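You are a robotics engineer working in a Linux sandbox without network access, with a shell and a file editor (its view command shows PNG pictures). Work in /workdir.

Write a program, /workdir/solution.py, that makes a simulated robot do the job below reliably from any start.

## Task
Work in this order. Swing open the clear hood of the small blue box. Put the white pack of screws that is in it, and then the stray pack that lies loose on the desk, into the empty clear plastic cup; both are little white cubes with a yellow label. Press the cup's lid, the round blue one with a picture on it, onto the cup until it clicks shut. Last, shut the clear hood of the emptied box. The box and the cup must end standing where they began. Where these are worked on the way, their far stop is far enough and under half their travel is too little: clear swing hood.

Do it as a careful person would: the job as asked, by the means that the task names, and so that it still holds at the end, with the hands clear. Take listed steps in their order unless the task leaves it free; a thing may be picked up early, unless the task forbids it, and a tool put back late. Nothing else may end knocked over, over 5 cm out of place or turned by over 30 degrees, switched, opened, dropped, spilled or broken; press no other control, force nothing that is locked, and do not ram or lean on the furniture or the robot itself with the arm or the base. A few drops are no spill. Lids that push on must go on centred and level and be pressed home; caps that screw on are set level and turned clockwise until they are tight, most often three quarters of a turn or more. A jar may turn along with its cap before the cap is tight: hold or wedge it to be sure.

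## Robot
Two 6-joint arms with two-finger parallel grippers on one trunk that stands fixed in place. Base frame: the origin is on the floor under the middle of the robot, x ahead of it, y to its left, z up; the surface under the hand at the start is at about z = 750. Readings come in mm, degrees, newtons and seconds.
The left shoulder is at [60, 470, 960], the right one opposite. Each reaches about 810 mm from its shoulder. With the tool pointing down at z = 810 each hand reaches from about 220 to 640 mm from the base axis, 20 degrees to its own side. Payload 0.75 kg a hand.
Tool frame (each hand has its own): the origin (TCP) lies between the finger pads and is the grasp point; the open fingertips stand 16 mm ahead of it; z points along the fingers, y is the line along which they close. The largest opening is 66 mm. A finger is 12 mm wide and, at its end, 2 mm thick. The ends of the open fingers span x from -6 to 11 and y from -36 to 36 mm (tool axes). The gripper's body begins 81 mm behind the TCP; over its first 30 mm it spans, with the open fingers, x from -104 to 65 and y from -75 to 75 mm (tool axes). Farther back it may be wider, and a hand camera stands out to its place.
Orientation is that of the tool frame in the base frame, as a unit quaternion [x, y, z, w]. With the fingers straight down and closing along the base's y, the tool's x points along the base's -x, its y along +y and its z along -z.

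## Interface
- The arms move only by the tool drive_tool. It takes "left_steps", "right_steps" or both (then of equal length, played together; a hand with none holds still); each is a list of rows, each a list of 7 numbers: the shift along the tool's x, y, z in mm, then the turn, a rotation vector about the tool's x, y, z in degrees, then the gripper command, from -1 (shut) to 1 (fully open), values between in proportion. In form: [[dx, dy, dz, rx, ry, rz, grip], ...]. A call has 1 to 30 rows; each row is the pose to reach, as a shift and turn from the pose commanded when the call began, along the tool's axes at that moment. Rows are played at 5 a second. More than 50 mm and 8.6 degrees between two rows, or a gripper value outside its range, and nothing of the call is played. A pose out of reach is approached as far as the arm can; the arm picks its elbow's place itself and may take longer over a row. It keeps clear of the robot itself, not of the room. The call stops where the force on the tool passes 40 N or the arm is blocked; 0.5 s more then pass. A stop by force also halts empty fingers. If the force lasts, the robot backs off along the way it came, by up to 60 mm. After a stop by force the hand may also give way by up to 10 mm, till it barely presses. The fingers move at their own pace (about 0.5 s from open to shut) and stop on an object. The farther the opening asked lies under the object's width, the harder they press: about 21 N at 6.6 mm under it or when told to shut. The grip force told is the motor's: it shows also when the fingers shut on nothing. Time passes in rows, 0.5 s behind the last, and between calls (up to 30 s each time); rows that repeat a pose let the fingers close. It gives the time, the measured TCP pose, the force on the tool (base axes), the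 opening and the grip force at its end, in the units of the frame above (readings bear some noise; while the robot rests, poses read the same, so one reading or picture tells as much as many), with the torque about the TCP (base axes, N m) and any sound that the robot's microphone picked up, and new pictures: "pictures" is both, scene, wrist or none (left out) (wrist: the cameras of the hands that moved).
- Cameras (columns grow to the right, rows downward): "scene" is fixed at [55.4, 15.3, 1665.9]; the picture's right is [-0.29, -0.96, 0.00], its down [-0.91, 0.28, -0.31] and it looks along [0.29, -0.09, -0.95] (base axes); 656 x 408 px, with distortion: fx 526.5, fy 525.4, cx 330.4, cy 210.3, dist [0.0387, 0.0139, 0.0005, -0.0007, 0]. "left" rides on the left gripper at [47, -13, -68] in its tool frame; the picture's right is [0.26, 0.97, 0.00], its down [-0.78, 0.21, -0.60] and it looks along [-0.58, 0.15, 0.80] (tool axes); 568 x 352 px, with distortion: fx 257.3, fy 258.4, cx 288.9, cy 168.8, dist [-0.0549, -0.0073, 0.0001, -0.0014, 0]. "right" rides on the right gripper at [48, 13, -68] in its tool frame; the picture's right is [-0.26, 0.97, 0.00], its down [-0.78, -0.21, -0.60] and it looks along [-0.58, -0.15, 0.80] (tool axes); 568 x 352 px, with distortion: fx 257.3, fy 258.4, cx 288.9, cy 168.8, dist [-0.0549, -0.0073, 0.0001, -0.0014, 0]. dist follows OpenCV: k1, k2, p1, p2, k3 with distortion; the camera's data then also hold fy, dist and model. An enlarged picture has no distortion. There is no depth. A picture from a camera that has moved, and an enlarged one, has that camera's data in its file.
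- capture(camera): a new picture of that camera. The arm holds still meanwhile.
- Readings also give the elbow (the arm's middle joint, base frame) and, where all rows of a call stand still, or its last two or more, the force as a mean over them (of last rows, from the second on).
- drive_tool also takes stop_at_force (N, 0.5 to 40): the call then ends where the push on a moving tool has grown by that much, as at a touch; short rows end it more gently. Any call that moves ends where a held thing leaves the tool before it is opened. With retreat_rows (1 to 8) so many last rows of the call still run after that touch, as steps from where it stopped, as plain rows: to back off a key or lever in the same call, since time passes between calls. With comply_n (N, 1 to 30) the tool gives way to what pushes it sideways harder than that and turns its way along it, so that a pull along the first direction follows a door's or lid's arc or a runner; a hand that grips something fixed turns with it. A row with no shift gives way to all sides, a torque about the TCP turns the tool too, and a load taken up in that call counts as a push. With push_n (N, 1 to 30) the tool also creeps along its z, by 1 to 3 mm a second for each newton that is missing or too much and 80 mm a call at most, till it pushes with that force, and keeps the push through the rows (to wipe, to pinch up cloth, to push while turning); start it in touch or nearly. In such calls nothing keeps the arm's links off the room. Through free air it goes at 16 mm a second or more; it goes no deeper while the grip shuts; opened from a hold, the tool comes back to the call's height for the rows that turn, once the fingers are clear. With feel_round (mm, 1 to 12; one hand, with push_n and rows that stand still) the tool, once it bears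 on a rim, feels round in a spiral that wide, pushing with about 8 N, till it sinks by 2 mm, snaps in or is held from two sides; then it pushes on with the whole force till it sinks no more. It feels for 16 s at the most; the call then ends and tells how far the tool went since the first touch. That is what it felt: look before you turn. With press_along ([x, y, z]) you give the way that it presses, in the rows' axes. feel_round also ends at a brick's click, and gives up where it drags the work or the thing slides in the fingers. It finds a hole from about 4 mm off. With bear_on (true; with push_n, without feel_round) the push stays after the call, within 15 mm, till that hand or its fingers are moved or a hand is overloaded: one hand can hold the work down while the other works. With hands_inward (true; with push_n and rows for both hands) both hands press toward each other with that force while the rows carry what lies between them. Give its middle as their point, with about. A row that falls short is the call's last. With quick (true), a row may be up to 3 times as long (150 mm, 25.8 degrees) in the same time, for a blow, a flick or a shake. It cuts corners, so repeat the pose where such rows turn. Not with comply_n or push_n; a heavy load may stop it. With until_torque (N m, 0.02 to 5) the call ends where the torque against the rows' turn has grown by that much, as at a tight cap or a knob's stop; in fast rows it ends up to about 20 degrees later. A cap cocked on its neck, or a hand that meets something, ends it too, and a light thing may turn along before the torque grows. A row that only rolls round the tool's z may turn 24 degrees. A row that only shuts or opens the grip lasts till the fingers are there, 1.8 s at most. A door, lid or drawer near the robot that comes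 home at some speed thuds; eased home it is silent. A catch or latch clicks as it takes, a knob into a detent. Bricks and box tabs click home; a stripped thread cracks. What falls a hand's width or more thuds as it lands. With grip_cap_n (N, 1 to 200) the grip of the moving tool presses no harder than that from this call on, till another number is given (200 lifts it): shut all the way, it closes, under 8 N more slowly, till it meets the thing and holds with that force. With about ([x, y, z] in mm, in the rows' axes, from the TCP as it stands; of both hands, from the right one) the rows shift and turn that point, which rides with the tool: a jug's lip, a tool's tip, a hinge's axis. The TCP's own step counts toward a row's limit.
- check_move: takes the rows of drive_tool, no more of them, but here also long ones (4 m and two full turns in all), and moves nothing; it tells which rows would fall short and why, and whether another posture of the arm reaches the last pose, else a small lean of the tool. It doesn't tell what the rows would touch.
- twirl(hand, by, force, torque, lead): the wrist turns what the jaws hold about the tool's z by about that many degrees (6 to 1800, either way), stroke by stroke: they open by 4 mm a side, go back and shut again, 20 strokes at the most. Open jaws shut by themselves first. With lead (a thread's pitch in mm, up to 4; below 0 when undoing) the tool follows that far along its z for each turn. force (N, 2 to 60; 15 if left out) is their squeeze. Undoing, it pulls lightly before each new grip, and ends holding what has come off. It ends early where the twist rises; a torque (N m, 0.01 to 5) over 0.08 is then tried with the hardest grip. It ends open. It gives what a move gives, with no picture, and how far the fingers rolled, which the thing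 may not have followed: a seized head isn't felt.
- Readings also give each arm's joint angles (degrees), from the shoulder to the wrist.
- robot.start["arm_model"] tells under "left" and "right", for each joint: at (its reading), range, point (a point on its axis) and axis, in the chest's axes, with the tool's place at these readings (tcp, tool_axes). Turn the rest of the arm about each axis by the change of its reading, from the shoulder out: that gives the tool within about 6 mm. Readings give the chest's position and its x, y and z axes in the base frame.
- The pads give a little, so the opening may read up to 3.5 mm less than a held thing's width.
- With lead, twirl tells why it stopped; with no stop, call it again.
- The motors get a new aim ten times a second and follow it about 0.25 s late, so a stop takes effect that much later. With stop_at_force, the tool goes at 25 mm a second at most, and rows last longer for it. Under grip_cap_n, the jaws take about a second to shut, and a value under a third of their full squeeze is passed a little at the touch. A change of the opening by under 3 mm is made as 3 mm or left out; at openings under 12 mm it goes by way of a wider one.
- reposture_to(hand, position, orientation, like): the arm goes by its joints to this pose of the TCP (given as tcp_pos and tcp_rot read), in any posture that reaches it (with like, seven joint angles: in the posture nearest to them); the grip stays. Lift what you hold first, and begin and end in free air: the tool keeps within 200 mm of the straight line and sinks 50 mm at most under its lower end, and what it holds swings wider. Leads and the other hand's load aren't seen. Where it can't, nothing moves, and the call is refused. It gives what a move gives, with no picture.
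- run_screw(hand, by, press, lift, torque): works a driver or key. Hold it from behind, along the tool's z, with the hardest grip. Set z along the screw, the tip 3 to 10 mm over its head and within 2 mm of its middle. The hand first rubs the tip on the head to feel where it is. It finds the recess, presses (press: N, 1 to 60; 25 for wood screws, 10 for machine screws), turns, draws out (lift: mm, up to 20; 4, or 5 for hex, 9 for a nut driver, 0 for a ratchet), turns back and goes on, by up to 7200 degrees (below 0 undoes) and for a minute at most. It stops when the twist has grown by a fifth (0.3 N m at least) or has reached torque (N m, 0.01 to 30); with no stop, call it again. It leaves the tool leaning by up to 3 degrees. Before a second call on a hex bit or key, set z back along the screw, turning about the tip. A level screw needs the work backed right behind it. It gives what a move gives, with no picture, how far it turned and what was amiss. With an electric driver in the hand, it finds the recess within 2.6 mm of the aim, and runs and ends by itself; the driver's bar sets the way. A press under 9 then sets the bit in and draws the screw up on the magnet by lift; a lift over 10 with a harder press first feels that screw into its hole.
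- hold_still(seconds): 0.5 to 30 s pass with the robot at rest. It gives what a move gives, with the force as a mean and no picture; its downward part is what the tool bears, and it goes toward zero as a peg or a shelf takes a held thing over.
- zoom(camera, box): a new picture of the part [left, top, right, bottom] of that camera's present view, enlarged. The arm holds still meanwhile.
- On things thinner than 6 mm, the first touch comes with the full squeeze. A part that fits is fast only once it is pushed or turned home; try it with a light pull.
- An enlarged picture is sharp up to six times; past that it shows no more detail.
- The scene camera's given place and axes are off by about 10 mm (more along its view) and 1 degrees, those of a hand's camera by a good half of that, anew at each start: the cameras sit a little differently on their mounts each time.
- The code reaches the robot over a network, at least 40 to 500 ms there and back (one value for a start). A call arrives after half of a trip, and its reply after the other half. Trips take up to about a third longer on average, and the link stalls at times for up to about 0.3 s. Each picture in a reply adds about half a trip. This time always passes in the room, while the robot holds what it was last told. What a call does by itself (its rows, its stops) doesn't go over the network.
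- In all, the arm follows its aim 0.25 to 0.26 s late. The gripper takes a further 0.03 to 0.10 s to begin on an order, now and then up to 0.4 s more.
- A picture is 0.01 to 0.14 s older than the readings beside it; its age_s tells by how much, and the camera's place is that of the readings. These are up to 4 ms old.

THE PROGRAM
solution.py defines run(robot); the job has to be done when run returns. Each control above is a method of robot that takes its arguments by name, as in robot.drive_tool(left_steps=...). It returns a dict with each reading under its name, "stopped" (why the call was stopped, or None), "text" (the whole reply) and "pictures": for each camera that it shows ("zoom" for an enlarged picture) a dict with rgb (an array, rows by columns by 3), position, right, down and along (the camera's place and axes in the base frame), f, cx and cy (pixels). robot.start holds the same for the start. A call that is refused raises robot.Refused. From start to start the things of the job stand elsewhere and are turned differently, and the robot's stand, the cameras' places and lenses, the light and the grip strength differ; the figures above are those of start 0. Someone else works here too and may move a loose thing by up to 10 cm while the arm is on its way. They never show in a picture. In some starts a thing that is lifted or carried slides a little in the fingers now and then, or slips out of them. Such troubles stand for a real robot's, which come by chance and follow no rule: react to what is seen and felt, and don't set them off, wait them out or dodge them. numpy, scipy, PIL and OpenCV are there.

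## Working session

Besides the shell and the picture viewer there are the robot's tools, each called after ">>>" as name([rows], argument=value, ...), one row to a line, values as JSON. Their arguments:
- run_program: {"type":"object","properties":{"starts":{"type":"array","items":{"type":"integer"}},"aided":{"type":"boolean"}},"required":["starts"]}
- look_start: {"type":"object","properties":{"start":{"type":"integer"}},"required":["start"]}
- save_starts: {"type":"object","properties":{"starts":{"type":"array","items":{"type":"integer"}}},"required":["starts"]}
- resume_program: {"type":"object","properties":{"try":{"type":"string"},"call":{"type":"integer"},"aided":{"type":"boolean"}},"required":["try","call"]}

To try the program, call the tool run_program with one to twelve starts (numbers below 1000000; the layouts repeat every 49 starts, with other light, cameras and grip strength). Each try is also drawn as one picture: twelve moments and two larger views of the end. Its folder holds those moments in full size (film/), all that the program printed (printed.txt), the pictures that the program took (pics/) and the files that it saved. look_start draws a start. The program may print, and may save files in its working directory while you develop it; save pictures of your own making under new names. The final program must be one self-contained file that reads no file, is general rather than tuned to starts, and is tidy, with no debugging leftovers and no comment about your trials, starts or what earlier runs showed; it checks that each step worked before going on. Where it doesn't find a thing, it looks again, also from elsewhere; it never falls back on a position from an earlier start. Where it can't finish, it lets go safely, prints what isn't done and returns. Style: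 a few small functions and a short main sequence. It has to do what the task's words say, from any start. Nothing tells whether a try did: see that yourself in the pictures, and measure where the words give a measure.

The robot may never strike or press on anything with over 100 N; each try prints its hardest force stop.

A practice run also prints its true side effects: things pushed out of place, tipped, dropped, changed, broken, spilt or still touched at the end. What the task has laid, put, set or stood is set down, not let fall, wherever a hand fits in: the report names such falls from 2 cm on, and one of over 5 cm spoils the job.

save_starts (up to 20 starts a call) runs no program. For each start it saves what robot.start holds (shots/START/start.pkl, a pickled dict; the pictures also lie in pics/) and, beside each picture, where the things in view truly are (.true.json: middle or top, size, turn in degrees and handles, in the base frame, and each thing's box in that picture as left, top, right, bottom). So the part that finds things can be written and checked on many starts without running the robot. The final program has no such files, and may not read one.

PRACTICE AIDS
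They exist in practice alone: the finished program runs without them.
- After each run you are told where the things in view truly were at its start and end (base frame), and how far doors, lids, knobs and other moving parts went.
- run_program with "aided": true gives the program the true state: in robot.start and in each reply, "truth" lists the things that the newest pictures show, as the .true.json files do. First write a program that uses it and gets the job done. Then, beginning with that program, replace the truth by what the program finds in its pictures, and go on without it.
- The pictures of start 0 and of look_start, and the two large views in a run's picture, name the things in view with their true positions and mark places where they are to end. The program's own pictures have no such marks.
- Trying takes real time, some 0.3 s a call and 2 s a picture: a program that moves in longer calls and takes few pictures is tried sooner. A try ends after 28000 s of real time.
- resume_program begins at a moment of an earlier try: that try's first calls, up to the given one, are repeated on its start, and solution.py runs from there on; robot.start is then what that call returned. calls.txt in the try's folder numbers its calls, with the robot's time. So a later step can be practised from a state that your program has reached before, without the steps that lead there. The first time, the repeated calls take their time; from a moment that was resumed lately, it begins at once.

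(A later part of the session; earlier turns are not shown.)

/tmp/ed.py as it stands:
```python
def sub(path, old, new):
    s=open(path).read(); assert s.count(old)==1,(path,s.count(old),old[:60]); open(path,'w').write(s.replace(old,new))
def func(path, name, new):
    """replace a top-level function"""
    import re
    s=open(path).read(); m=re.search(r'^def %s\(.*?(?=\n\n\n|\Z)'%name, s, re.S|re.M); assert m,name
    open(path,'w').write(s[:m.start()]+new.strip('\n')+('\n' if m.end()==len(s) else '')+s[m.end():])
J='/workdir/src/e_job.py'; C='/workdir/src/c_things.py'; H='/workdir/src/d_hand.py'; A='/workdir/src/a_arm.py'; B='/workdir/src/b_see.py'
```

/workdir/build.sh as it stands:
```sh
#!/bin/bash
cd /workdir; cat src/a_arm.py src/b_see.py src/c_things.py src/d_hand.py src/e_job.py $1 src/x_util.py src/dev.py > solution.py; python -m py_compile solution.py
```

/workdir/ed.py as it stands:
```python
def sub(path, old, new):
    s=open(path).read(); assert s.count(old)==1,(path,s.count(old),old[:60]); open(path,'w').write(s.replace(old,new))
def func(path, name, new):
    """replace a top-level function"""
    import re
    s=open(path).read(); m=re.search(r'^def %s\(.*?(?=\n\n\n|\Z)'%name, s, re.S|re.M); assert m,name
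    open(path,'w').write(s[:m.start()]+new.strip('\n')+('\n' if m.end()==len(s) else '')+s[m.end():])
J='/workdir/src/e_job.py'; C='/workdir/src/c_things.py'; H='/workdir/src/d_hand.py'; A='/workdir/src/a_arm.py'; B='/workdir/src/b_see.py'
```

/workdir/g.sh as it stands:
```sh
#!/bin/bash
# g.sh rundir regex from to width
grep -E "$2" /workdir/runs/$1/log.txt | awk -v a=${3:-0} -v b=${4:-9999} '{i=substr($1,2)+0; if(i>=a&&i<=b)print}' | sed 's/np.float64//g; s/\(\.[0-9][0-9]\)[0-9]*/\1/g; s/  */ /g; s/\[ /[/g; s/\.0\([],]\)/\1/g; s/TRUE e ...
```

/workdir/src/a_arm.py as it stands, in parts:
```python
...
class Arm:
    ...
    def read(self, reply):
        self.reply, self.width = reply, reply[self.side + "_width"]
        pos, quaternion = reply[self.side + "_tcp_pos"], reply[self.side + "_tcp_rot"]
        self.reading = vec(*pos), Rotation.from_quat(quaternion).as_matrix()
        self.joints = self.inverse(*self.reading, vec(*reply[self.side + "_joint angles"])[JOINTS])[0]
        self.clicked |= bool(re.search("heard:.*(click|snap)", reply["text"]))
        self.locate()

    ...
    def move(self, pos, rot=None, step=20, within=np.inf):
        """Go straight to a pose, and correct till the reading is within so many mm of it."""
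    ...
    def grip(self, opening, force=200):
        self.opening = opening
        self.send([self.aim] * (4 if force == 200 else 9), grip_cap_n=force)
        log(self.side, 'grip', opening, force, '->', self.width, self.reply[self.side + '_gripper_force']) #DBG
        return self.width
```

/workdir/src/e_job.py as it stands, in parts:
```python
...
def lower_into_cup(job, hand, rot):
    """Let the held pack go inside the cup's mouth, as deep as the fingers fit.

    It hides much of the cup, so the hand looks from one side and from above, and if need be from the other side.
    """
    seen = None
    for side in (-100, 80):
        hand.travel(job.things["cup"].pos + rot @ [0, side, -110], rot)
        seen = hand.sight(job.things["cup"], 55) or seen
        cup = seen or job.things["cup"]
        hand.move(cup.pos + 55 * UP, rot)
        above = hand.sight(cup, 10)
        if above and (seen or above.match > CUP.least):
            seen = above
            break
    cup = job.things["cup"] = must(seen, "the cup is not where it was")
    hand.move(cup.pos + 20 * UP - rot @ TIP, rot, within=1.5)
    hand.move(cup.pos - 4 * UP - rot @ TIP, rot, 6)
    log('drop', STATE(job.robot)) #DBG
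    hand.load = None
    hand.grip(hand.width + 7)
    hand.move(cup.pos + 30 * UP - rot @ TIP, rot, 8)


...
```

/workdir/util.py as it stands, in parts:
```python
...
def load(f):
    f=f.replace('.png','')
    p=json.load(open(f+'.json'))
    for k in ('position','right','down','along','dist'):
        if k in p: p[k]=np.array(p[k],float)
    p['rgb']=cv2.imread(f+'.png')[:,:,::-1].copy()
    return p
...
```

```bash
cd /workdir && sed -n 160,172p runs/063_start1323/calls.txt | cut -c1-400; cat src/c_things*; ls runs/063_start1323
```

```text
160 408.2 s drive_tool
161 408.8 s zoom
162 410.7 s drive_tool
163 412.1 s drive_tool
164 414.5 s drive_tool
165 416.6 s drive_tool
166 419.2 s drive_tool
167 420.7 s drive_tool
168 421.3 s zoom
169 422.1 s zoom
170 424.3 s drive_tool
171 424.8 s zoom
172 427.2 s drive_tool


# ---------------------------------------------------------------- what the things look like

HINGE = 30.0                # the hood's axis above the tray's rim
HOOD_TRAVEL = 72.0
# The shut hood's arch from its lip to its back edge, (x, z) from the axis.
ARCH = np.array([(-35.9, -26.2), (-36.4, -10), (-35.9, 0), (-34.8, 10), (-32.3, 20.2), (-27.7, 29.3), (-20.5, 35.3),
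                 (-12.3, 38.9), (-5, 39.4), (3, 38.4), (12.3, 35.3), (20.5, 31.3), (28.7, 25.2), (34.8, 17.2),
                 (36.9, 10), (35.9, 2), (30.7, -4.5)])


def facing(pieces, inner, eye):
    """The pieces, run so that a point lies on their inner side as seen from the eye."""
    side = (np.cross(pieces[:, 1] - pieces[:, 0], inner - pieces[:, 0]) * (eye - pieces[:, 0])).sum(1)
    return np.where(side[:, None, None] > 0, pieces, pieces[:, ::-1])


def finger_model(eye):
    """The dark open fingers, in the tool's axes."""
    sides = ([[15.3, 48.9, -18], [8.5, 35.2, 15]], [[7.5, 33, 16], [-1, 33, 16]], [[-2, 33.1, 15], [-13.5, 36.1, -18]])
    pieces = [facing(outline(np.multiply(side, [1, way, 1]), count), vec(3, 34.5 * way, 5), eye)[:, ::-1]
              for way in (1, -1) for side, count in zip(sides, (14, 8, 14))]
    return [Edges(np.concatenate(pieces), "grey", True, 0.1, 1)]


def pack_model(eye):
    return [Edges(rectangle(12.85, 12.85, 0, 3), "grey", True, 0.06, 1)]


def pale_pack_model(eye):
    """A pack on any ground; on a white one it may be the darker of the two."""
    return [Edges(rectangle(12.85, 12.85, 0, 3), "grey", False, 0.03, 1)]


def tipped_pack_model(eye):
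    return [Edges(rectangle(12.85, 10.85, 0, 3), "grey", False, 0.03, 1)]


def upturned_label_model(eye):
    return [Edges(rectangle(11.7, 9.8, 0, 2)[:, ::-1], "blue", True, 0.05, 1)]


def label_model(eye):
    """The yellow label on a pack's front, from the middle of its top."""
    sides = outline([[-13, 11.7, -15], [-13, 11.7, -2], [-13, -11.7, -2], [-13, -11.7, -15]], 30)
    return [Edges(facing(sides, vec(-13, 0, -11), eye)[:, ::-1], "blue", True, 0.1, 1)]


def cup_model(eye):
    return [Edges(circle(27.2, 0), "grey", False, 0.015, 0.65), Edges(circle(18.8, -88), "grey", False, 0.015, 0.35)]


def lid_model(eye):
    return [Edges(circle(19.25, 0), "red", True, 0.04, 0.3), Edges(circle(23.15, 0), "red", True, 0.04, 0.3),
            Edges(circle(31.45, -2), "blue", True, 0.04, 0.4)]


def glaring_lid_model(eye):
    """The lid with a lamp mirrored in its flat top: a white disc in a blue rim."""
    return [Edges(circle(28.9, 0), "red", True, 0.1, 0.5), Edges(circle(28.9, 0)[:, ::-1], "blue", True, 0.04, 0.5)]


def box_model(eye, angle=0.0):
    """The blue tray and hinge pins, and the clear hood swung open by an angle; from the left, only its far cheek."""
    hinge, side = HINGE * UP, 5.5 * unit(np.cross([0, 1, 0], eye - HINGE * UP))
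    pins = [facing(outline([[0, 32 * way, HINGE], [0, 38 * way, HINGE]], 5) + side * k, hinge, eye)
            for way in (1, -1) for k in (1, -1)]
    arches = [outline(np.insert(ARCH, 1, y, 1), 36) for y in (-38.5, 38.5)]
    ends = [outline([[x, -36, z], [x, 36, z]], count) for (x, z), count in zip(ARCH[[0, -1]], (18, 13))]
    cheeks = [outline([[-35.8, y, -24.4], [-14.4, y, -11.8]], 12) for y in (-38, 38) if y < 0 or eye[1] < 36]
    hood = [Edges(np.concatenate(part) @ turn([0, angle, 0]).T + hinge, "grey", False, 0.02, weight)
            for part, weight in ((arches, 0.2), (ends, 0.16), (cheeks, 0.16))]
    return [Edges(rectangle(39.4, 36.8, 0, 6) + [7, 0, 0], "blue", True, 0.04, 0.37),
            Edges(np.concatenate(pins), "blue", True, 0.04, 0.11), *hood]


# level: the height of a model's origin; top: of the thing; yaws and extras: what is tried first;
# least: the match that counts as seen; lean: how well a sight tells the upright, in degrees.
Kind = namedtuple("Kind", "name models level top radius width square yaws extras least lean")
PACK = Kind("pack", [pack_model], DESK + 21.5, DESK + 22, 18, 26, 10, range(-45, 45, 10), [()], 0.6, 20)
BOXED = PACK._replace(level=PACK.level + 4)
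PALE = PACK._replace(models=[pale_pack_model], least=0.64)
STACKED = [PALE._replace(level=DESK + 42), PALE._replace(level=DESK + 64)]      # in the tapering cup
TIPPED = PALE._replace(models=[tipped_pack_model, upturned_label_model], level=DESK + 25.5, top=DESK + 26,
                       yaws=range(-90, 90, 10))
CUP = Kind("cup", [cup_model], DESK + 89.5, DESK + 90, 28, 54, 0, [0], [()], 0.4, 1.0)
LID = Kind("lid", [lid_model, glaring_lid_model], DESK + 116, DESK + 116, 32, 63, 0, [0], [()], 0.5, 0.4)
FALLEN = LID._replace(level=DESK + 7, top=DESK + 7)
STAND = LID._replace(top=DESK + 108, radius=18, width=36)
SEALED = LID._replace(name="shut cup", level=DESK + 93, top=DESK + 93)
BOX = Kind("box", [box_model], DESK + 8, DESK + 82, 55, 84, 35, range(-24, 25, 6),
           [(angle,) for angle in range(0, 73, 9)], 0.35, 1.5)


def recognise(view, kind, near, radius, avoid=(), lean=3.0):
    """The best sight of a thing near a point; its match tells whether it is there at all."""
    near, reach = at_height(near, kind.level), np.clip(2.5 * view.scale(near), 3, 14)

    def best(starts):
        fits = [(snap(view, model, pos, rot, [5, 5, 1.5, lean, lean, 6] + [12] * len(extra), reach, extra), model)
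                for model, pos, rot, extra in starts]
        return max(fits, key=lambda fit: fit[0].match)

    def level_part(model):
        return [edges for edges in model(500 * UP) if np.abs(edges.pieces[..., 2]).max() < 5]

    sight, model = best((model, pos, rot, extra) for model in kind.models for extra in kind.extras[::4]
                        for pos, rot in scan(view, level_part(model), near, radius, kind.yaws, avoid))
    return best((model, sight.pos, sight.rot, extra) for extra in kind.extras)[0]._replace(kind=kind)
calls.txt
film
film.png
log.txt
pics
printed.txt
rec.pkl
solution.py
```

```bash
cd /workdir && ./g.sh 063_start1307 "." 88 125 230 | head -90
```

```text
[88] left sight box [514.6 133. 757.2] [-0. -0.1 0. ] [73.5] 0.48
[88] -> [514.7 133. 758. ] off [-0.1 0.1 -0. -2.7 2. 2.8] e [-0.3 9. ] 72.0
[89] left move [456.2 153.5 930. ] err [-0.4 0.8 0.5] [-0.1 -0. 0.2] F [0. -1.2 -9.4] w 66.0
[90] left swing [399.7 133. 930. ] err [-0. 0.5 2.2] low 930.0
[91] left move [399.7 133. 887.9] err [-0.6 0.3 1.4] [0.1 -0.2 0. ] F [1.4 -1.2 5.5] w 66.0
[92] left sight box [513.6 132.7 758.9] [-0.4 -1.1 0.9] [72.] 0.56
[92] -> [513.4 133.3 758. ] off [-0.1 0.1 -0.1 -2.6 2.1 2.8] e [-1.6 9.3] 72.0
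[93] left move [460.9 133.3 848.9] err [-0.2 1.3 -1.9] [0.3 0.3 -0.1] F [-9.5 9.1 4. ] w 66.0
[94] left sight box [513.9 133.9 758.3] [-0.4 -0.9 1.1] [73.9] 0.52
[94] -> [513.8 134.3 758. ] off [-0.1 0.1 -0.1 -2.6 2.2 2.8] e [-1.2 10.3] 72.0
[95] left sight pack [504.5 133.5 777.1] [0.2 -0.6 2. ] [] 0.84
[95] -> [504.4 133.4 775.5] off [-0.1 0.1 -0.1 -2.6 2.2 2.8] e [-2.6 9.4] 
[95] pack in box -9.3 -0.55 0.76
[96] left move [426.1 131.8 814.6] err [0.3 -0.7 -0.3] [0. 0.5 -0.2] F [2.1 -0.9 4.5] w 39.8
[97] left move [459.7 132.5 792.8] err [-1. 0.5 -2.7] [0. 0.6 -0.2] F [-6.7 9. 7.1] w 39.8
[98] label [0.6 0.7 2. ] [-0.3 0.5 -0.3] 0.79
[99] left move [467. 133.4 790.4] err [-0.2 -0. 0.1] [0.4 0.2 -0.1] F [-6.9 8.8 7.1] w 39.8
[100] left move [489.7 133.8 775.7] err [-0.2 0.4 0.3] [0.1 0.2 0.2] F [-9.6 8.1 6.8] w 39.8
[101] left grip 0 16 -> 25.3 14.2
[102] left move [439.4 132.8 810.3] err [0.6 -0.6 -0.3] [0. 0. -0.3] F [7.7 -10.1 -11.2] w 25.3
[103] left move [439.9 132.2 880.1] err [-0.6 1.2 -0.8] [-0. 0.2 0.5] F [-0.7 0.4 -10. ] w 25.3
[103] TROUBLE there is no room for the pack [('hood', 72, [515, 124, 788]), ('screws', [453, 125, 865], 12), ('cup', [369, -16, 795], 0), ('screws', [317, -154, 761], 0), ('lid', [480, -200, 863], 0)]
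[104] left move [397. 132.2 921.9] err [0.3 -0.7 2.1] [-0.2 -0.1 0.2] F [8. -11.5 -5.8] w 25.3
[105] left swing [341.1 -57.3 930. ] err [1.3 0.4 -3. ] low 927.02
[106] left move [345.3 -71.2 802.2] err [2.3 1.3 -0.1] [0.7 -0.7 0.4] F [-6.5 21.1 4.3] w 25.3
[107] left move [350. -86.8 777.2] err [1.4 0.5 2. ] [0.2 -0.5 0.4] F [-7.2 27.3 5.8] w 25.3
[108] left grip 41.3 200 -> 41.1 0.0
[109] left move [350.6 -86.5 818.2] err [-2. 1.5 -11.4] [1. 0.8 -0.2] F [1.2 -4.6 -8.2] w 41.1
[110] left move [339.3 -53.8 930. ] err [-0.9 -1.3 -4.9] [0.5 0.1 0.1] F [7.7 -21. -3.8] w 66.0
[111] left swing [195.9 213.7 1010.1] err [-0.4 1.1 3.9] low 932.45
[112] left swing [260. 439.9 1040.1] err [-1.7 -0.3 0.4] low 1017.43
[113] left move [260. 439.9 1040.1] err [-2.8 0.8 -0.4] [-0.5 -0.1 0.5] F [-6.6 3.4 -5.7] w 66.0
[122] survey box 758.0 [498.6 126.1 756.8] [12.7 13.9 21. 26.3 61.4 68.1] e [-16.4 2.1] 72.0
[122] survey lid 866.0 [465.8 -195.2 867.5] [19.2 19.3 25.3 27.2 40.9 66.5] e [-14.2 4.8] 
[122] survey cup 839.5 [355.5 -12.9 837.9] [25.2 26.1 26.6 52.5 71.8 73. ] e [-13.5 3.1] 
[122] survey stray 771.5 [346.4 -91.7 771.9] [53.7 55.8 77. 77.9 98.6 98.7] e [-13.6 2.3] 
[122] survey pack 771.5 [304.2 -151.9 771.9] [46.4 47.3 53.7 55.8 77.9 98.1] e [-12.8 2.1] 
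[123] left swing [298.9 305.5 1010.1] err [-0.3 0.7 -0.2] low 1010.1
[124] left swing [414.2 226.2 954.3] err [-0.6 -1.9 0.1] low 954.27
[125] left move [414.2 226.2 954.3] err [-1.9 -1.8 -1.4] [0.1 0.2 -0.5] F [10.7 -11.2 -0.3] w 66.0
```

```bash
cd /workdir && cat > /tmp/q.py <<'E'
import pickle,sys
import numpy as np
r=pickle.load(open('runs/063_start1323/rec.pkl','rb'))
print(type(r), len(r))
x=r[164]
print(type(x), x if not isinstance(x,(dict,tuple,list)) else (x.keys() if isinstance(x,dict) else [type(k) for k in x]))
E
python /tmp/q.py; cat sh.py; cat src/dev*; cat mk11.py
```

```text
<class 'list'> 386
<class 'tuple'> [<class 'str'>, <class 'dict'>, <class 'dict'>]
import sys
from dv import *
# sh.py run out cols width idx...
R=rec(sys.argv[1]); ims=[]
for i in sys.argv[5:]:
    r=R[int(i)][2]
    for c,p in r['pictures'].items():
        im=np.clip(255*(p['rgb'][...,::-1]/255.)**0.7,0,255).astype(np.uint8).copy(); cv2.putText(im,i,(5,25),0,1,(0,255,255),2); ims.append(im)
mont(ims,sys.argv[2],int(sys.argv[3]),int(sys.argv[4]))


# ---- practice wrapper
import pickle as _pickle, io as _io, traceback as _tb, builtins as _bi
_run = run
_REC = []
_LOG = _io.StringIO()
def log(*a):
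    with np.printoptions(precision=1, suppress=True, linewidth=200):
        _bi.print('[%d]' % (len(_REC) - 1), *[round(float(x), 2) if isinstance(x, (float, np.floating)) else x for x in a], file=_LOG)
def _pack(r):
    r = dict(r)
    r['pictures'] = {c: {**p, 'rgb': cv2.imencode('.png', np.ascontiguousarray(p['rgb']), [cv2.IMWRITE_PNG_COMPRESSION, 1])[1]} for c, p in (r.get('pictures') or {}).items()}
    return r
class _Proxy:
    def __init__(s, robot):
        s._r = robot; s.start = robot.start; s.Refused = robot.Refused
        _REC.append(('start', {}, robot.start))
    def __getattr__(s, n):
        f = getattr(s._r, n)
        def g(**kw):
            r = f(**kw); _REC.append((n, kw, {**r, 'pictures': {c: dict(p) for c, p in (r.get('pictures') or {}).items()}}))
            if r.get('stopped'): log('STOPPED', r['stopped'])
            for l in r['text'].split('\n'):
                if 'sound' in l or 'heard' in l: log('SOUND', l)
            return r
        return g
def run(robot):
    try:
        _run(_Proxy(robot))
    except Exception:
        print(_tb.format_exc()[-700:])
    finally:
        _pickle.dump([(n, k, _pack(r)) for n, k, r in _REC], open('rec.pkl', 'wb'))
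        open('log.txt', 'w').write(_LOG.getvalue())
import pickle,sys
m=pickle.load(open('shots/8/start.pkl','rb'))['arm_model']
src=''.join(l for l in open('src/a_arm.py') if '#DBG' not in l)
open('solution.py','w').write(src+'''
def show(h,w):
    T={t['name']:t for t in h.robot.zoom(camera='right',box=[100,0,500,300])['truth']}
    print(w,h.pos.round(1),h.reply['right_contact_force'],h.width,[(T[n]['centre'],T[n]['tilt']) for n in('blue cup lid','clear water cup') if n in T])
def run(robot):
    robot.start['arm_model']=%r
    robot.start.setdefault('chest position',[0,0,960]); robot.start.setdefault('text','')
    h=Arm(robot,'right'); h.opening=0
    s=-h.jacobian[2]/STIFFNESS
    h.aim=h.forward(h.joints+np.where(s>0.005,FRICTION[1],np.where(s<-0.005,FRICTION[-1],0))+s)[:2]
    show(h,'begin')
    %s
    show(h,'before')
    h.grip(OPEN)
    show(h,'open')
    back=unit(at_height(h.rot[:,0],0))
    h.move(h.pos+24*back,step=5); h.move(h.pos+40*UP,step=8)
    show(h,'away')
'''%(m,sys.argv[1]))
```

```bash
cd /workdir && cat > /tmp/q.py <<'E'
import pickle,sys
import numpy as np
r=pickle.load(open('runs/063_start1323/rec.pkl','rb'))
for i in range(161,169):
    n,k,x=r[i]
    T=x.get('truth') or []
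    print(i,n,x['right_tcp_pos'],x['right_contact_force'],x['right_width'],x['right_gripper_force'])
    print('   ',[(t['name'],t['centre'],t.get('tilt')) for t in T if 'cup' in t['name'] or 'screw' in t['name']])
    if n=='drive_tool': print('   rows',np.round(k['right_steps'][0],2),np.round(k['right_steps'][-1],2))
E
python /tmp/q.py
# all drops so far: depth of the tips under rim by truth of pack
grep -h " drop " runs/06*/log.txt runs/05[356]*/log.txt | python -c "
import sys,re,ast
import numpy as np
L=[]
for l in sys.stdin:
    s=ast.literal_eval(l[l.index('[(',3):])
    cup=[x for x in s if x[0]=='cup']; p=[x for x in s if x[0]=='screws' and x[1][2]>815]
    if cup and p: L.append(np.r_[np.subtract(p[0][1],cup[0][1]),p[0][2]])
L=np.array(L); print(len(L)); print(np.percentile(L,[0,5,25,50,75,95,100],axis=0).round(1)); print(np.percentile(np.hypot(L[:,0],L[:,1]),[50,90,99,100]))
"
```

```text
96
[[-4.  -5.  34.   0. ]
 [-3.  -4.  37.   0. ]
 [-2.  -2.  39.8  1. ]
 [ 0.   0.  41.  14. ]
 [ 1.   1.  43.  15. ]
 [ 4.   2.2 44.2 16. ]
 [ 4.   3.  46.  19. ]]
[2.23606798 4.12310563 5.12691125 5.65685425]Traceback (most recent call last):
  File "/tmp/q.py", line 7, in <module>
    print(i,n,x['right_tcp_pos'],x['right_contact_force'],x['right_width'],x['right_gripper_force'])
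              ~^^^^^^^^^^^^^^^^^
KeyError: 'right_tcp_pos'
```

```bash
cd /workdir && cat > /tmp/q.py <<'E'
import pickle,sys
import numpy as np
r=pickle.load(open('runs/063_start1323/rec.pkl','rb'))
for i in range(161,169):
    n,k,x=r[i]
    T=x.get('truth') or []
    print(i,n,[x.get(q) for q in ('right_tcp_pos','right_contact_force','right_width','right_gripper_force')])
    print('   ',[(t['name'],t['centre'],t.get('tilt')) for t in T if 'cup' in t['name'] or 'screw' in t['name']])
    if n=='drive_tool': print('   rows',np.round(k['right_steps'][0],2),np.round(k['right_steps'][-1],2))
E
python /tmp/q.py; cat src/x_util*
```

```text
161 zoom [None, None, None, None]
    [('sealed pack of screws', [371.0, -60.0, 783.0], 6), ('clear water cup', [371.0, -61.0, 795.0], 0), ('sealed pack of screws', [367.0, -66.0, 878.0], 15), ('blue cup lid', [380.0, -250.0, 863.0], 0), ('red precision screwdriver', [559.0, -46.0, 754.0], 88), ('small black screwdriver', [604.0, 43.0, 753.0], 90)]
162 drive_tool [[376.4, -64.4, 879.5], [2.7, 2.7, 5.7], 25.2, 14.5]
    [('sealed pack of screws', [371.0, -60.0, 783.0], 6), ('clear water cup', [371.0, -61.0, 795.0], 0), ('sealed pack of screws', [368.0, -64.0, 865.0], 14), ('blue cup lid', [380.0, -250.0, 863.0], 0), ('red precision screwdriver', [559.0, -46.0, 754.0], 88), ('small black screwdriver', [604.0, 43.0, 753.0], 90)]
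   rows [-1.65  0.45 10.49  0.08 -0.24  0.39 -1.  ] [-2.86  0.64 16.75  0.16 -0.51  0.8  -1.  ]
163 drive_tool [[377.2, -64.5, 877.1], [1.6, 4.8, 6.5], 25.2, 14.9]
    [('sealed pack of screws', [371.0, -60.0, 783.0], 6), ('clear water cup', [371.0, -61.0, 795.0], 0), ('sealed pack of screws', [369.0, -64.0, 863.0], 14), ('blue cup lid', [380.0, -250.0, 863.0], 0), ('red precision screwdriver', [559.0, -46.0, 754.0], 88), ('small black screwdriver', [604.0, 43.0, 753.0], 90)]
   rows [-0.02 -2.28  1.83  0.01  0.09  0.2  -1.  ] [-0.02 -2.28  1.83  0.01  0.09  0.2  -1.  ]
164 drive_tool [[376.8, -65.2, 852.1], [0.4, 0.3, 5.7], 25.2, 14.8]
    [('sealed pack of screws', [372.0, -60.0, 782.0], 6), ('clear water cup', [371.0, -61.0, 795.0], 1), ('sealed pack of screws', [369.0, -65.0, 838.0], 14), ('blue cup lid', [380.0, -250.0, 863.0], 0), ('red precision screwdriver', [559.0, -46.0, 754.0], 88), ('small black screwdriver', [604.0, 43.0, 753.0], 90)]
   rows [ 0.65  0.53  5.8  -0.06  0.11 -0.04 -1.  ] [ 0.22  1.82 25.19 -0.19  0.31 -0.16 -1.  ]
165 drive_tool [[376.2, -66.2, 848.6], [-6.0, -7.0, 0.9], 31.8, 0.1]
    [('sealed pack of screws', [372.0, -60.0, 781.0], 8), ('clear water cup', [371.0, -61.0, 795.0], 0), ('sealed pack of screws', [374.0, -59.0, 803.0], 8), ('blue cup lid', [380.0, -250.0, 863.0], 0), ('red precision screwdriver', [559.0, -46.0, 754.0], 88), ('small black screwdriver', [604.0, 43.0, 753.0], 90)]
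   rows [ 0.    0.    0.   -0.    0.   -0.   -0.02] [ 0.    0.    0.   -0.    0.   -0.   -0.02]
166 drive_tool [[375.4, -65.6, 880.0], [-1.1, -2.1, -9.9], 31.8, 0.1]
    [('sealed pack of screws', [371.0, -60.0, 813.0], 8), ('clear water cup', [370.0, -60.0, 827.0], 0), ('sealed pack of screws', [372.0, -58.0, 835.0], 8), ('blue cup lid', [380.0, -250.0, 863.0], 0), ('red precision screwdriver', [559.0, -46.0, 754.0], 88), ('small black screwdriver', [604.0, 43.0, 753.0], 90)]
   rows [-3.850e+00 -1.620e+00 -2.409e+01  2.300e-01 -1.950e+00  1.600e-01
 -2.000e-02] [-3.400e+00 -5.400e-01 -5.524e+01  3.700e-01 -2.450e+00  8.000e-02
 -2.000e-02]
167 drive_tool [[374.5, -67.3, 901.0], [1.2, 0.1, -8.9], 32.6, 0.0]
    [('sealed pack of screws', [370.0, -61.0, 834.0], 7), ('clear water cup', [369.0, -62.0, 848.0], 0), ('sealed pack of screws', [372.0, -60.0, 856.0], 7), ('blue cup lid', [380.0, -250.0, 863.0], 0), ('red precision screwdriver', [559.0, -46.0, 754.0], 88), ('small black screwdriver', [604.0, 43.0, 753.0], 90)]
   rows [  2.91  -1.2  -19.82   0.03  -0.36   0.23   1.  ] [  2.91  -1.2  -19.82   0.03  -0.36   0.23   1.  ]
168 zoom [None, None, None, None]
    [('sealed pack of screws', [370.0, -61.0, 835.0], 7), ('clear water cup', [369.0, -62.0, 848.0], 0), ('sealed pack of screws', [372.0, -60.0, 856.0], 7), ('blue cup lid', [380.0, -250.0, 863.0], 0), ('red precision screwdriver', [559.0, -46.0, 754.0], 88), ('small black screwdriver', [604.0, 43.0, 753.0], 90)]


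def _truth(robot):
    T = {}
    for n, k, r in _REC:
        for t in r.get('truth') or []:
            nm = t['name']
            T.setdefault(nm, {})
        for nm in {t['name'] for t in r.get('truth') or []}:
            T[nm] = [t for t in r['truth'] if t['name'] == nm]
    return T
def TRUTH(robot, s):
    nm = {'pack': 'sealed pack of screws', 'cup': 'clear water cup', 'lid': 'blue cup lid', 'shut cup': 'blue cup lid', 'box': 'clear swing hood'}[s.kind.name]
    L = _truth(robot).get(nm)
    if not L: return ''
    t = min(L, key=lambda t: apart(t.get('pivot', t['centre']), s.pos))
    return 'TRUE err %s %s' % (np.round((s.pos - t.get('pivot', t['centre']))[:2], 1), t.get('now', ''))
def STATE(robot):
    if 'truth' not in robot.start: return ''
    r = _REC[-1][2]
    return [(t['name'].split()[-1], *((t['now'], t['pivot']) if 'now' in t else (t['centre'], t['tilt']))) for t in r.get('truth') or [] if any(w in t['name'] for w in ('hood', 'pack', 'cup')) and 'box' not in t['name']]
def LOOK(job, hand, p):
    hand.look(p, 60)
    log('LOOK', STATE(job.robot))
```

```bash
cd /workdir && cat > /tmp/e.py <<'E'
exec(open('/workdir/ed.py').read())
sub(J,"""    hand.grip(hand.width + 7)
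    hand.move(cup.pos + 30""","""    hand.grip(hand.width + 6)
    hand.grip(hand.width - 14)      # opened, the fingers may be wedged in the mouth, and would lift the cup
    hand.move(cup.pos + 30""")
E
python /tmp/e.py && ./build.sh; sed -n 315,390p src/e_job.py; cat src/b_see.py
```

```text
    hand.move(*pose(leans[0], 5), 8)
    hand.follow([pose(leans[0])] * 2, 10)
    log('touch', leans[0], hand.pos - pose(leans[0])[0], hand.width, vec(*hand.reply['left_contact_force'])) #DBG
    must(abs(hand.pos[2] - pose(leans[0])[0][2]) < 8, "the hood is not between the fingers")
    way = job.homes.setdefault("box", box.pos) - box.pos
    hand.follow([pose(leans[0], 0, part * way) for part in easing(np.linalg.norm(way) / 4)], 13)
    job.place("box", box.pos + way)
    with suppress(Trouble):     # a catch that gives can stop the arm; the next look tells what came of it
        for lean, push in zip(leans, np.minimum(pushes[0] + 2.5 * np.arange(len(leans)), pushes[1])):
            hand.follow([pose(lean, 0, way)], push)
            log('twist', lean, push, hand.pos - pose(lean, 0, way)[0], hand.width, vec(*hand.reply['left_contact_force']), STATE(job.robot)[:1]) #DBG
            if hand.clicked and leans is SHUTTING:
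                break
            if hand.width > OPEN - 3:
                hand.opening = ASTRIDE - 3
    hand.ease()
    log('eased', hand.width, STATE(job.robot)[:1]) #DBG
    hand.grip(OPEN)
    log('freed', hand.width, STATE(job.robot)[:1]) #DBG
    hand.move(hand.pos - 50 * hand.rot[:, 2], step=8)


def roll_hood(job, first, last):
    """Take the loose hood along with the shut fingertips, from one angle off the upright to another."""
    hand, place = job.left, stance(job, 18)
    points = arch(job.things["box"].extra[0])
    radius = np.interp(first, np.degrees(np.arctan2(points[:, 0], points[:, 2])), np.linalg.norm(points, axis=1))

    def pose(angle, above):
        x, _, z = turn([0, angle, 0]) @ UP * (radius + above)
        return place(x, z, 25)

    hand.opening = 0
    hand.move(*pose(first, 35))
    hand.move(*pose(first, 4), 7)
    hand.follow([pose(angle, -5) for angle in np.r_[first, np.linspace(first, last, 15)]], 0)
    log('roll', last, hand.pos - pose(last, 0)[0], vec(*hand.reply['left_contact_force']), STATE(job.robot)[:1]) #DBG
    hand.move(*pose(last, 8), 6)
    hand.move(at_height(hand.pos, DESK + 135))


def open_hood(job):
    bring_cup(job)
    pushes, at_stop = iter([(14, 22), (18, 26), (22, 28), (22, 30)]), False
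    for _ in range(10):
        angle = view_box(job).extra[0]
        if at_stop and angle > HOOD_TRAVEL - 7:
            return
        at_stop = angle > HOOD_TRAVEL - 25
        if angle < 9:
            twist_hood(job, OPENING, must(next(pushes, None), "the hood's catch does not give"))
        else:
            roll_hood(job, 6, 6 + min(45, HOOD_TRAVEL + 10 - angle))
    raise Trouble("the hood does not open")


def shut_hood(job):
    if before_box(job, job.things["cup"], 10):
        bring_cup(job)
    pushes = iter([(17, 33), (23, 36), (23, 38)])
    for _ in range(10):
        angle = view_box(job).extra[0]
        job.left.clicked &= angle < 8
        if job.left.clicked and apart(job.things["box"].pos, job.homes["box"]) < 15:
            return
        if angle > 12:
            roll_hood(job, -8, -8 - min(45, angle + 3))
        else:
            twist_hood(job, SHUTTING, must(next(pushes, None), "the hood's catch does not take"))
    raise Trouble("the hood does not shut")


# ---------------------------------------------------------------- the packs

ANY_PITCH = (0, 15, -15, 22, -22, 30, -30, 40, -40, 50, -50)



# ---------------------------------------------------------------- pictures

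# Short straight pieces (n, 2, 3) of a thing's outline that show in a channel of the picture. They are
# "signed" if the channel is higher on their inner side; a change by "faint" counts as half an edge.
Edges = namedtuple("Edges", "pieces channel signed faint weight")
Sight = namedtuple("Sight", "kind pos rot extra match")


class View:
    """A picture without distortion, in log brightness, with its camera's place and axes."""

    def __init__(self, picture):
        self.place = vec(*picture["position"])
        self.axes = np.array([picture[name] for name in ("right", "down", "along")], float)
        self.focal = vec(picture["f"], picture.get("fy", picture["f"]))
        self.centre = vec(picture["cx"], picture["cy"])
        rgb = np.ascontiguousarray(picture["rgb"])
        if picture.get("dist") is not None:
            lens = np.r_[np.c_[np.diag(self.focal), self.centre], [[0, 0, 1]]]
            rgb = cv2.undistort(rgb, lens, vec(*picture["dist"]))
        self.size = vec(*rgb.shape[1::-1])
        self.light = light = np.log(cv2.GaussianBlur(rgb.astype(np.float32), (0, 0), 0.8) + 20)
        self.channels = {"grey": light.mean(2), "blue": light[..., 2] - light[..., :2].mean(2),
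                         "red": light[..., 0]}

    def moved(self, pos, rot):
        """The same picture with its camera carried along by a turn and a shift."""
        view = copy(self)
        view.place, view.axes = pos + rot @ self.place, self.axes @ rot.T
        return view

    def changes(self, earlier, kept):
        """The same picture, blank wherever an earlier one shows the same, except round the kept things."""
        change = cv2.GaussianBlur(np.abs(self.light - earlier.light).max(2), (0, 0), 3) > 0.1
        shown = cv2.dilate(change.astype(np.uint8), np.ones((int(30 * self.scale(kept[0].pos)),) * 2))
        for thing in kept:
            cv2.circle(shown, np.int32(self.pixel(thing.pos)), int(60 * self.scale(thing.pos)), 1, -1)
        view = copy(self)
        view.channels = {name: np.where(shown, channel, np.float32("nan")) for name, channel in self.channels.items()}
        return view

    def pixel(self, points):
        local = (points - self.place) @ self.axes.T
        return local[..., :2] / np.maximum(local[..., 2:], 1) * self.focal + self.centre

    def scale(self, point):
        """Pixels per mm at a point."""
        return self.focal[0] / max((point - self.place) @ self.axes[2], 1)

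    def window(self, point, radius):
        """The part of the picture around a point, for zoom."""
        half = np.minimum(radius * self.scale(point), self.size / 2)
        middle = np.clip(self.pixel(point), half, self.size - half)
        return [int(v) for v in np.r_[middle - half, middle + half]]

    def sample(self, channel, pixels):
        return cv2.remap(self.channels[channel], pixels.astype(np.float32), None, cv2.INTER_LINEAR,
                         borderValue=np.nan)


def outline(corners, count):
    """A line through the corners in short pieces; counterclockwise, its inner side is the enclosed one."""
    corners = np.array(corners, float)
    run = np.r_[0, np.cumsum(np.linalg.norm(np.diff(corners, axis=0), axis=1))]
    marks = np.linspace(0, run[-1], count + 1)
    points = np.stack([np.interp(marks, run, c) for c in corners.T], -1)
    return np.stack([points[:-1], points[1:]], 1)


def circle(radius, z):
    angles = np.linspace(0, 2 * np.pi, 61)
    points = np.c_[radius * np.cos(angles), radius * np.sin(angles), z + 0 * angles]
    return np.stack([points[:-1], points[1:]], 1)


def rectangle(x, y, z, corner):
    """The straight sides of a rounded rectangle with these half sizes."""
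    half = np.r_[outline([[corner - x, -y, z], [x - corner, -y, z]], 14),
                 outline([[x, corner - y, z], [x, y - corner, z]], 14)]
    return np.r_[half, half * [-1, -1, 1]]


def alignment(slope, edges):
    """Slopes (complex) as marks up to 1 long; those of unsigned edges point to twice their angle."""
    power = 1 if edges.signed else 2
    slope = np.where(np.isfinite(slope), slope, 0)
    return slope ** power / (np.abs(slope) ** power + edges.faint ** power)


def scan(view, shape, around, radius, yaws, avoid):
    """The best few poses of a shape that lies level near a point, found in a straightened top view."""
    cell = max(0.5, 1 / view.scale(around))
    size = max(apart(edges.pieces, [0, 0]).max() for edges in shape) + 2
    marks = np.arange(-radius - size, radius + size, cell)
    plane = np.stack([*np.meshgrid(marks, marks), np.zeros((len(marks),) * 2)], -1) + around
    pixels, maps = view.pixel(plane), np.zeros((len(yaws), *plane.shape[:2]), np.float32)
    for edges in shape:
        down, right = np.gradient(view.sample(edges.channel, pixels))
        field = alignment(2 * (right + 1j * down), edges)
        for total, yaw in zip(maps, yaws):
            ends = edges.pieces @ turn([0, 0, yaw]).T
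            normal = unit(ends[:, 1] - ends[:, 0]) @ [1j, -1, 0]
            kernel = np.zeros((2 * int(size / cell) + 1,) * 2, complex)
            spots = np.rint(ends.mean(1)[:, 1::-1] / cell).astype(int) + len(kernel) // 2
            np.add.at(kernel, tuple(spots.T), normal ** (2 - edges.signed) * edges.weight / len(ends))
            total += sum(cv2.filter2D(part(field), -1, part(kernel), borderType=0) for part in (np.real, np.imag))
    maps = gaussian_filter(maps, (0, 0.8 / cell, 0.8 / cell))
    maps[:, apart(plane, around) > radius] = -1
    for other in avoid:
        maps[:, apart(plane, other.pos) < other.kind.radius] = -1
        if other.kind.name == "lid":
            maps[:, apart(pixels, view.pixel(other.pos)) < other.kind.radius * view.scale(other.pos)] = -1
    poses = []
    for _ in range(3):
        yaw, row, column = np.unravel_index(maps.argmax(), maps.shape)
        poses.append((plane[row, column], turn([0, 0, yaws[yaw]])))
        maps[:, apart(plane, plane[row, column]) < 6] = -1
    return poses


def snap(view, model, pos, rot, spread, reach, extra=()):
    """Pull a model's outline onto the edges within reach (pixels) of it.

    model(eye, *extra) lists its Edges as seen from a place in its own axes. spread says how sure
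    the given values are: x, y, z, the three turns and the extra ones.
    """
    spread, eye = vec(*spread), (view.place - pos) @ rot

    def state(x):
        x = x * spread
        return pos + x[:3], turn(x[3:6]) @ rot, extra + x[6:]

    def drawn(x):
        p, r, more = state(x)
        return view.pixel(np.concatenate([edges.pieces for edges in model(eye, *more)]) @ r.T + p)

    shape, x = model(eye, *extra), np.zeros(len(spread))
    cuts = np.cumsum([len(edges.pieces) for edges in shape])[:-1]
    for width in np.geomspace(reach, 1.2, 9):
        ends = drawn(x)
        middle, along = ends.mean(1), unit(ends[:, 1] - ends[:, 0] + 1e-9)
        normal, steps = along[:, ::-1] * [1, -1], np.linspace(-2, 2, 25) * width
        probes = middle[:, None] + steps[:, None] * normal[:, None]
        pull, trust, match = [], [], 0
        for edges, at, n, a in zip(shape, *(np.split(v, cuts) for v in (probes, normal, along))):
            across, lengthwise = (view.sample(edges.channel, at + d[:, None])
                                  - view.sample(edges.channel, at - d[:, None]) for d in (n, a))
            mark = np.maximum(alignment(across + 1j * lengthwise, edges).real, 0)
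            near = np.exp(-0.5 * (steps / width) ** 2)
            share = np.nan_to_num(mark * across ** 2) * near
            pull.append(share @ steps / (share.sum(1) + 1e-9))
            trust.append((mark * near).max(1) * edges.weight * 100 / len(at))
            match += edges.weight * np.mean(alignment(across + 1j * lengthwise, edges).real @ near) / near.sum()
        pull, trust = np.concatenate(pull), np.concatenate(trust)
        slopes = np.array([((drawn(x + d) - ends).mean(1) * normal).sum(1) for d in 0.01 * np.eye(len(x))]) * 100
        step = 0 * x
        for _ in range(4):
            weighted = slopes * trust / (width ** 2 + 4 * (pull - step @ slopes) ** 2)
            step = np.linalg.solve(weighted @ slopes.T + np.eye(len(x)), weighted @ pull - x)
        x = x + step
    return Sight(None, *state(x), match)
```

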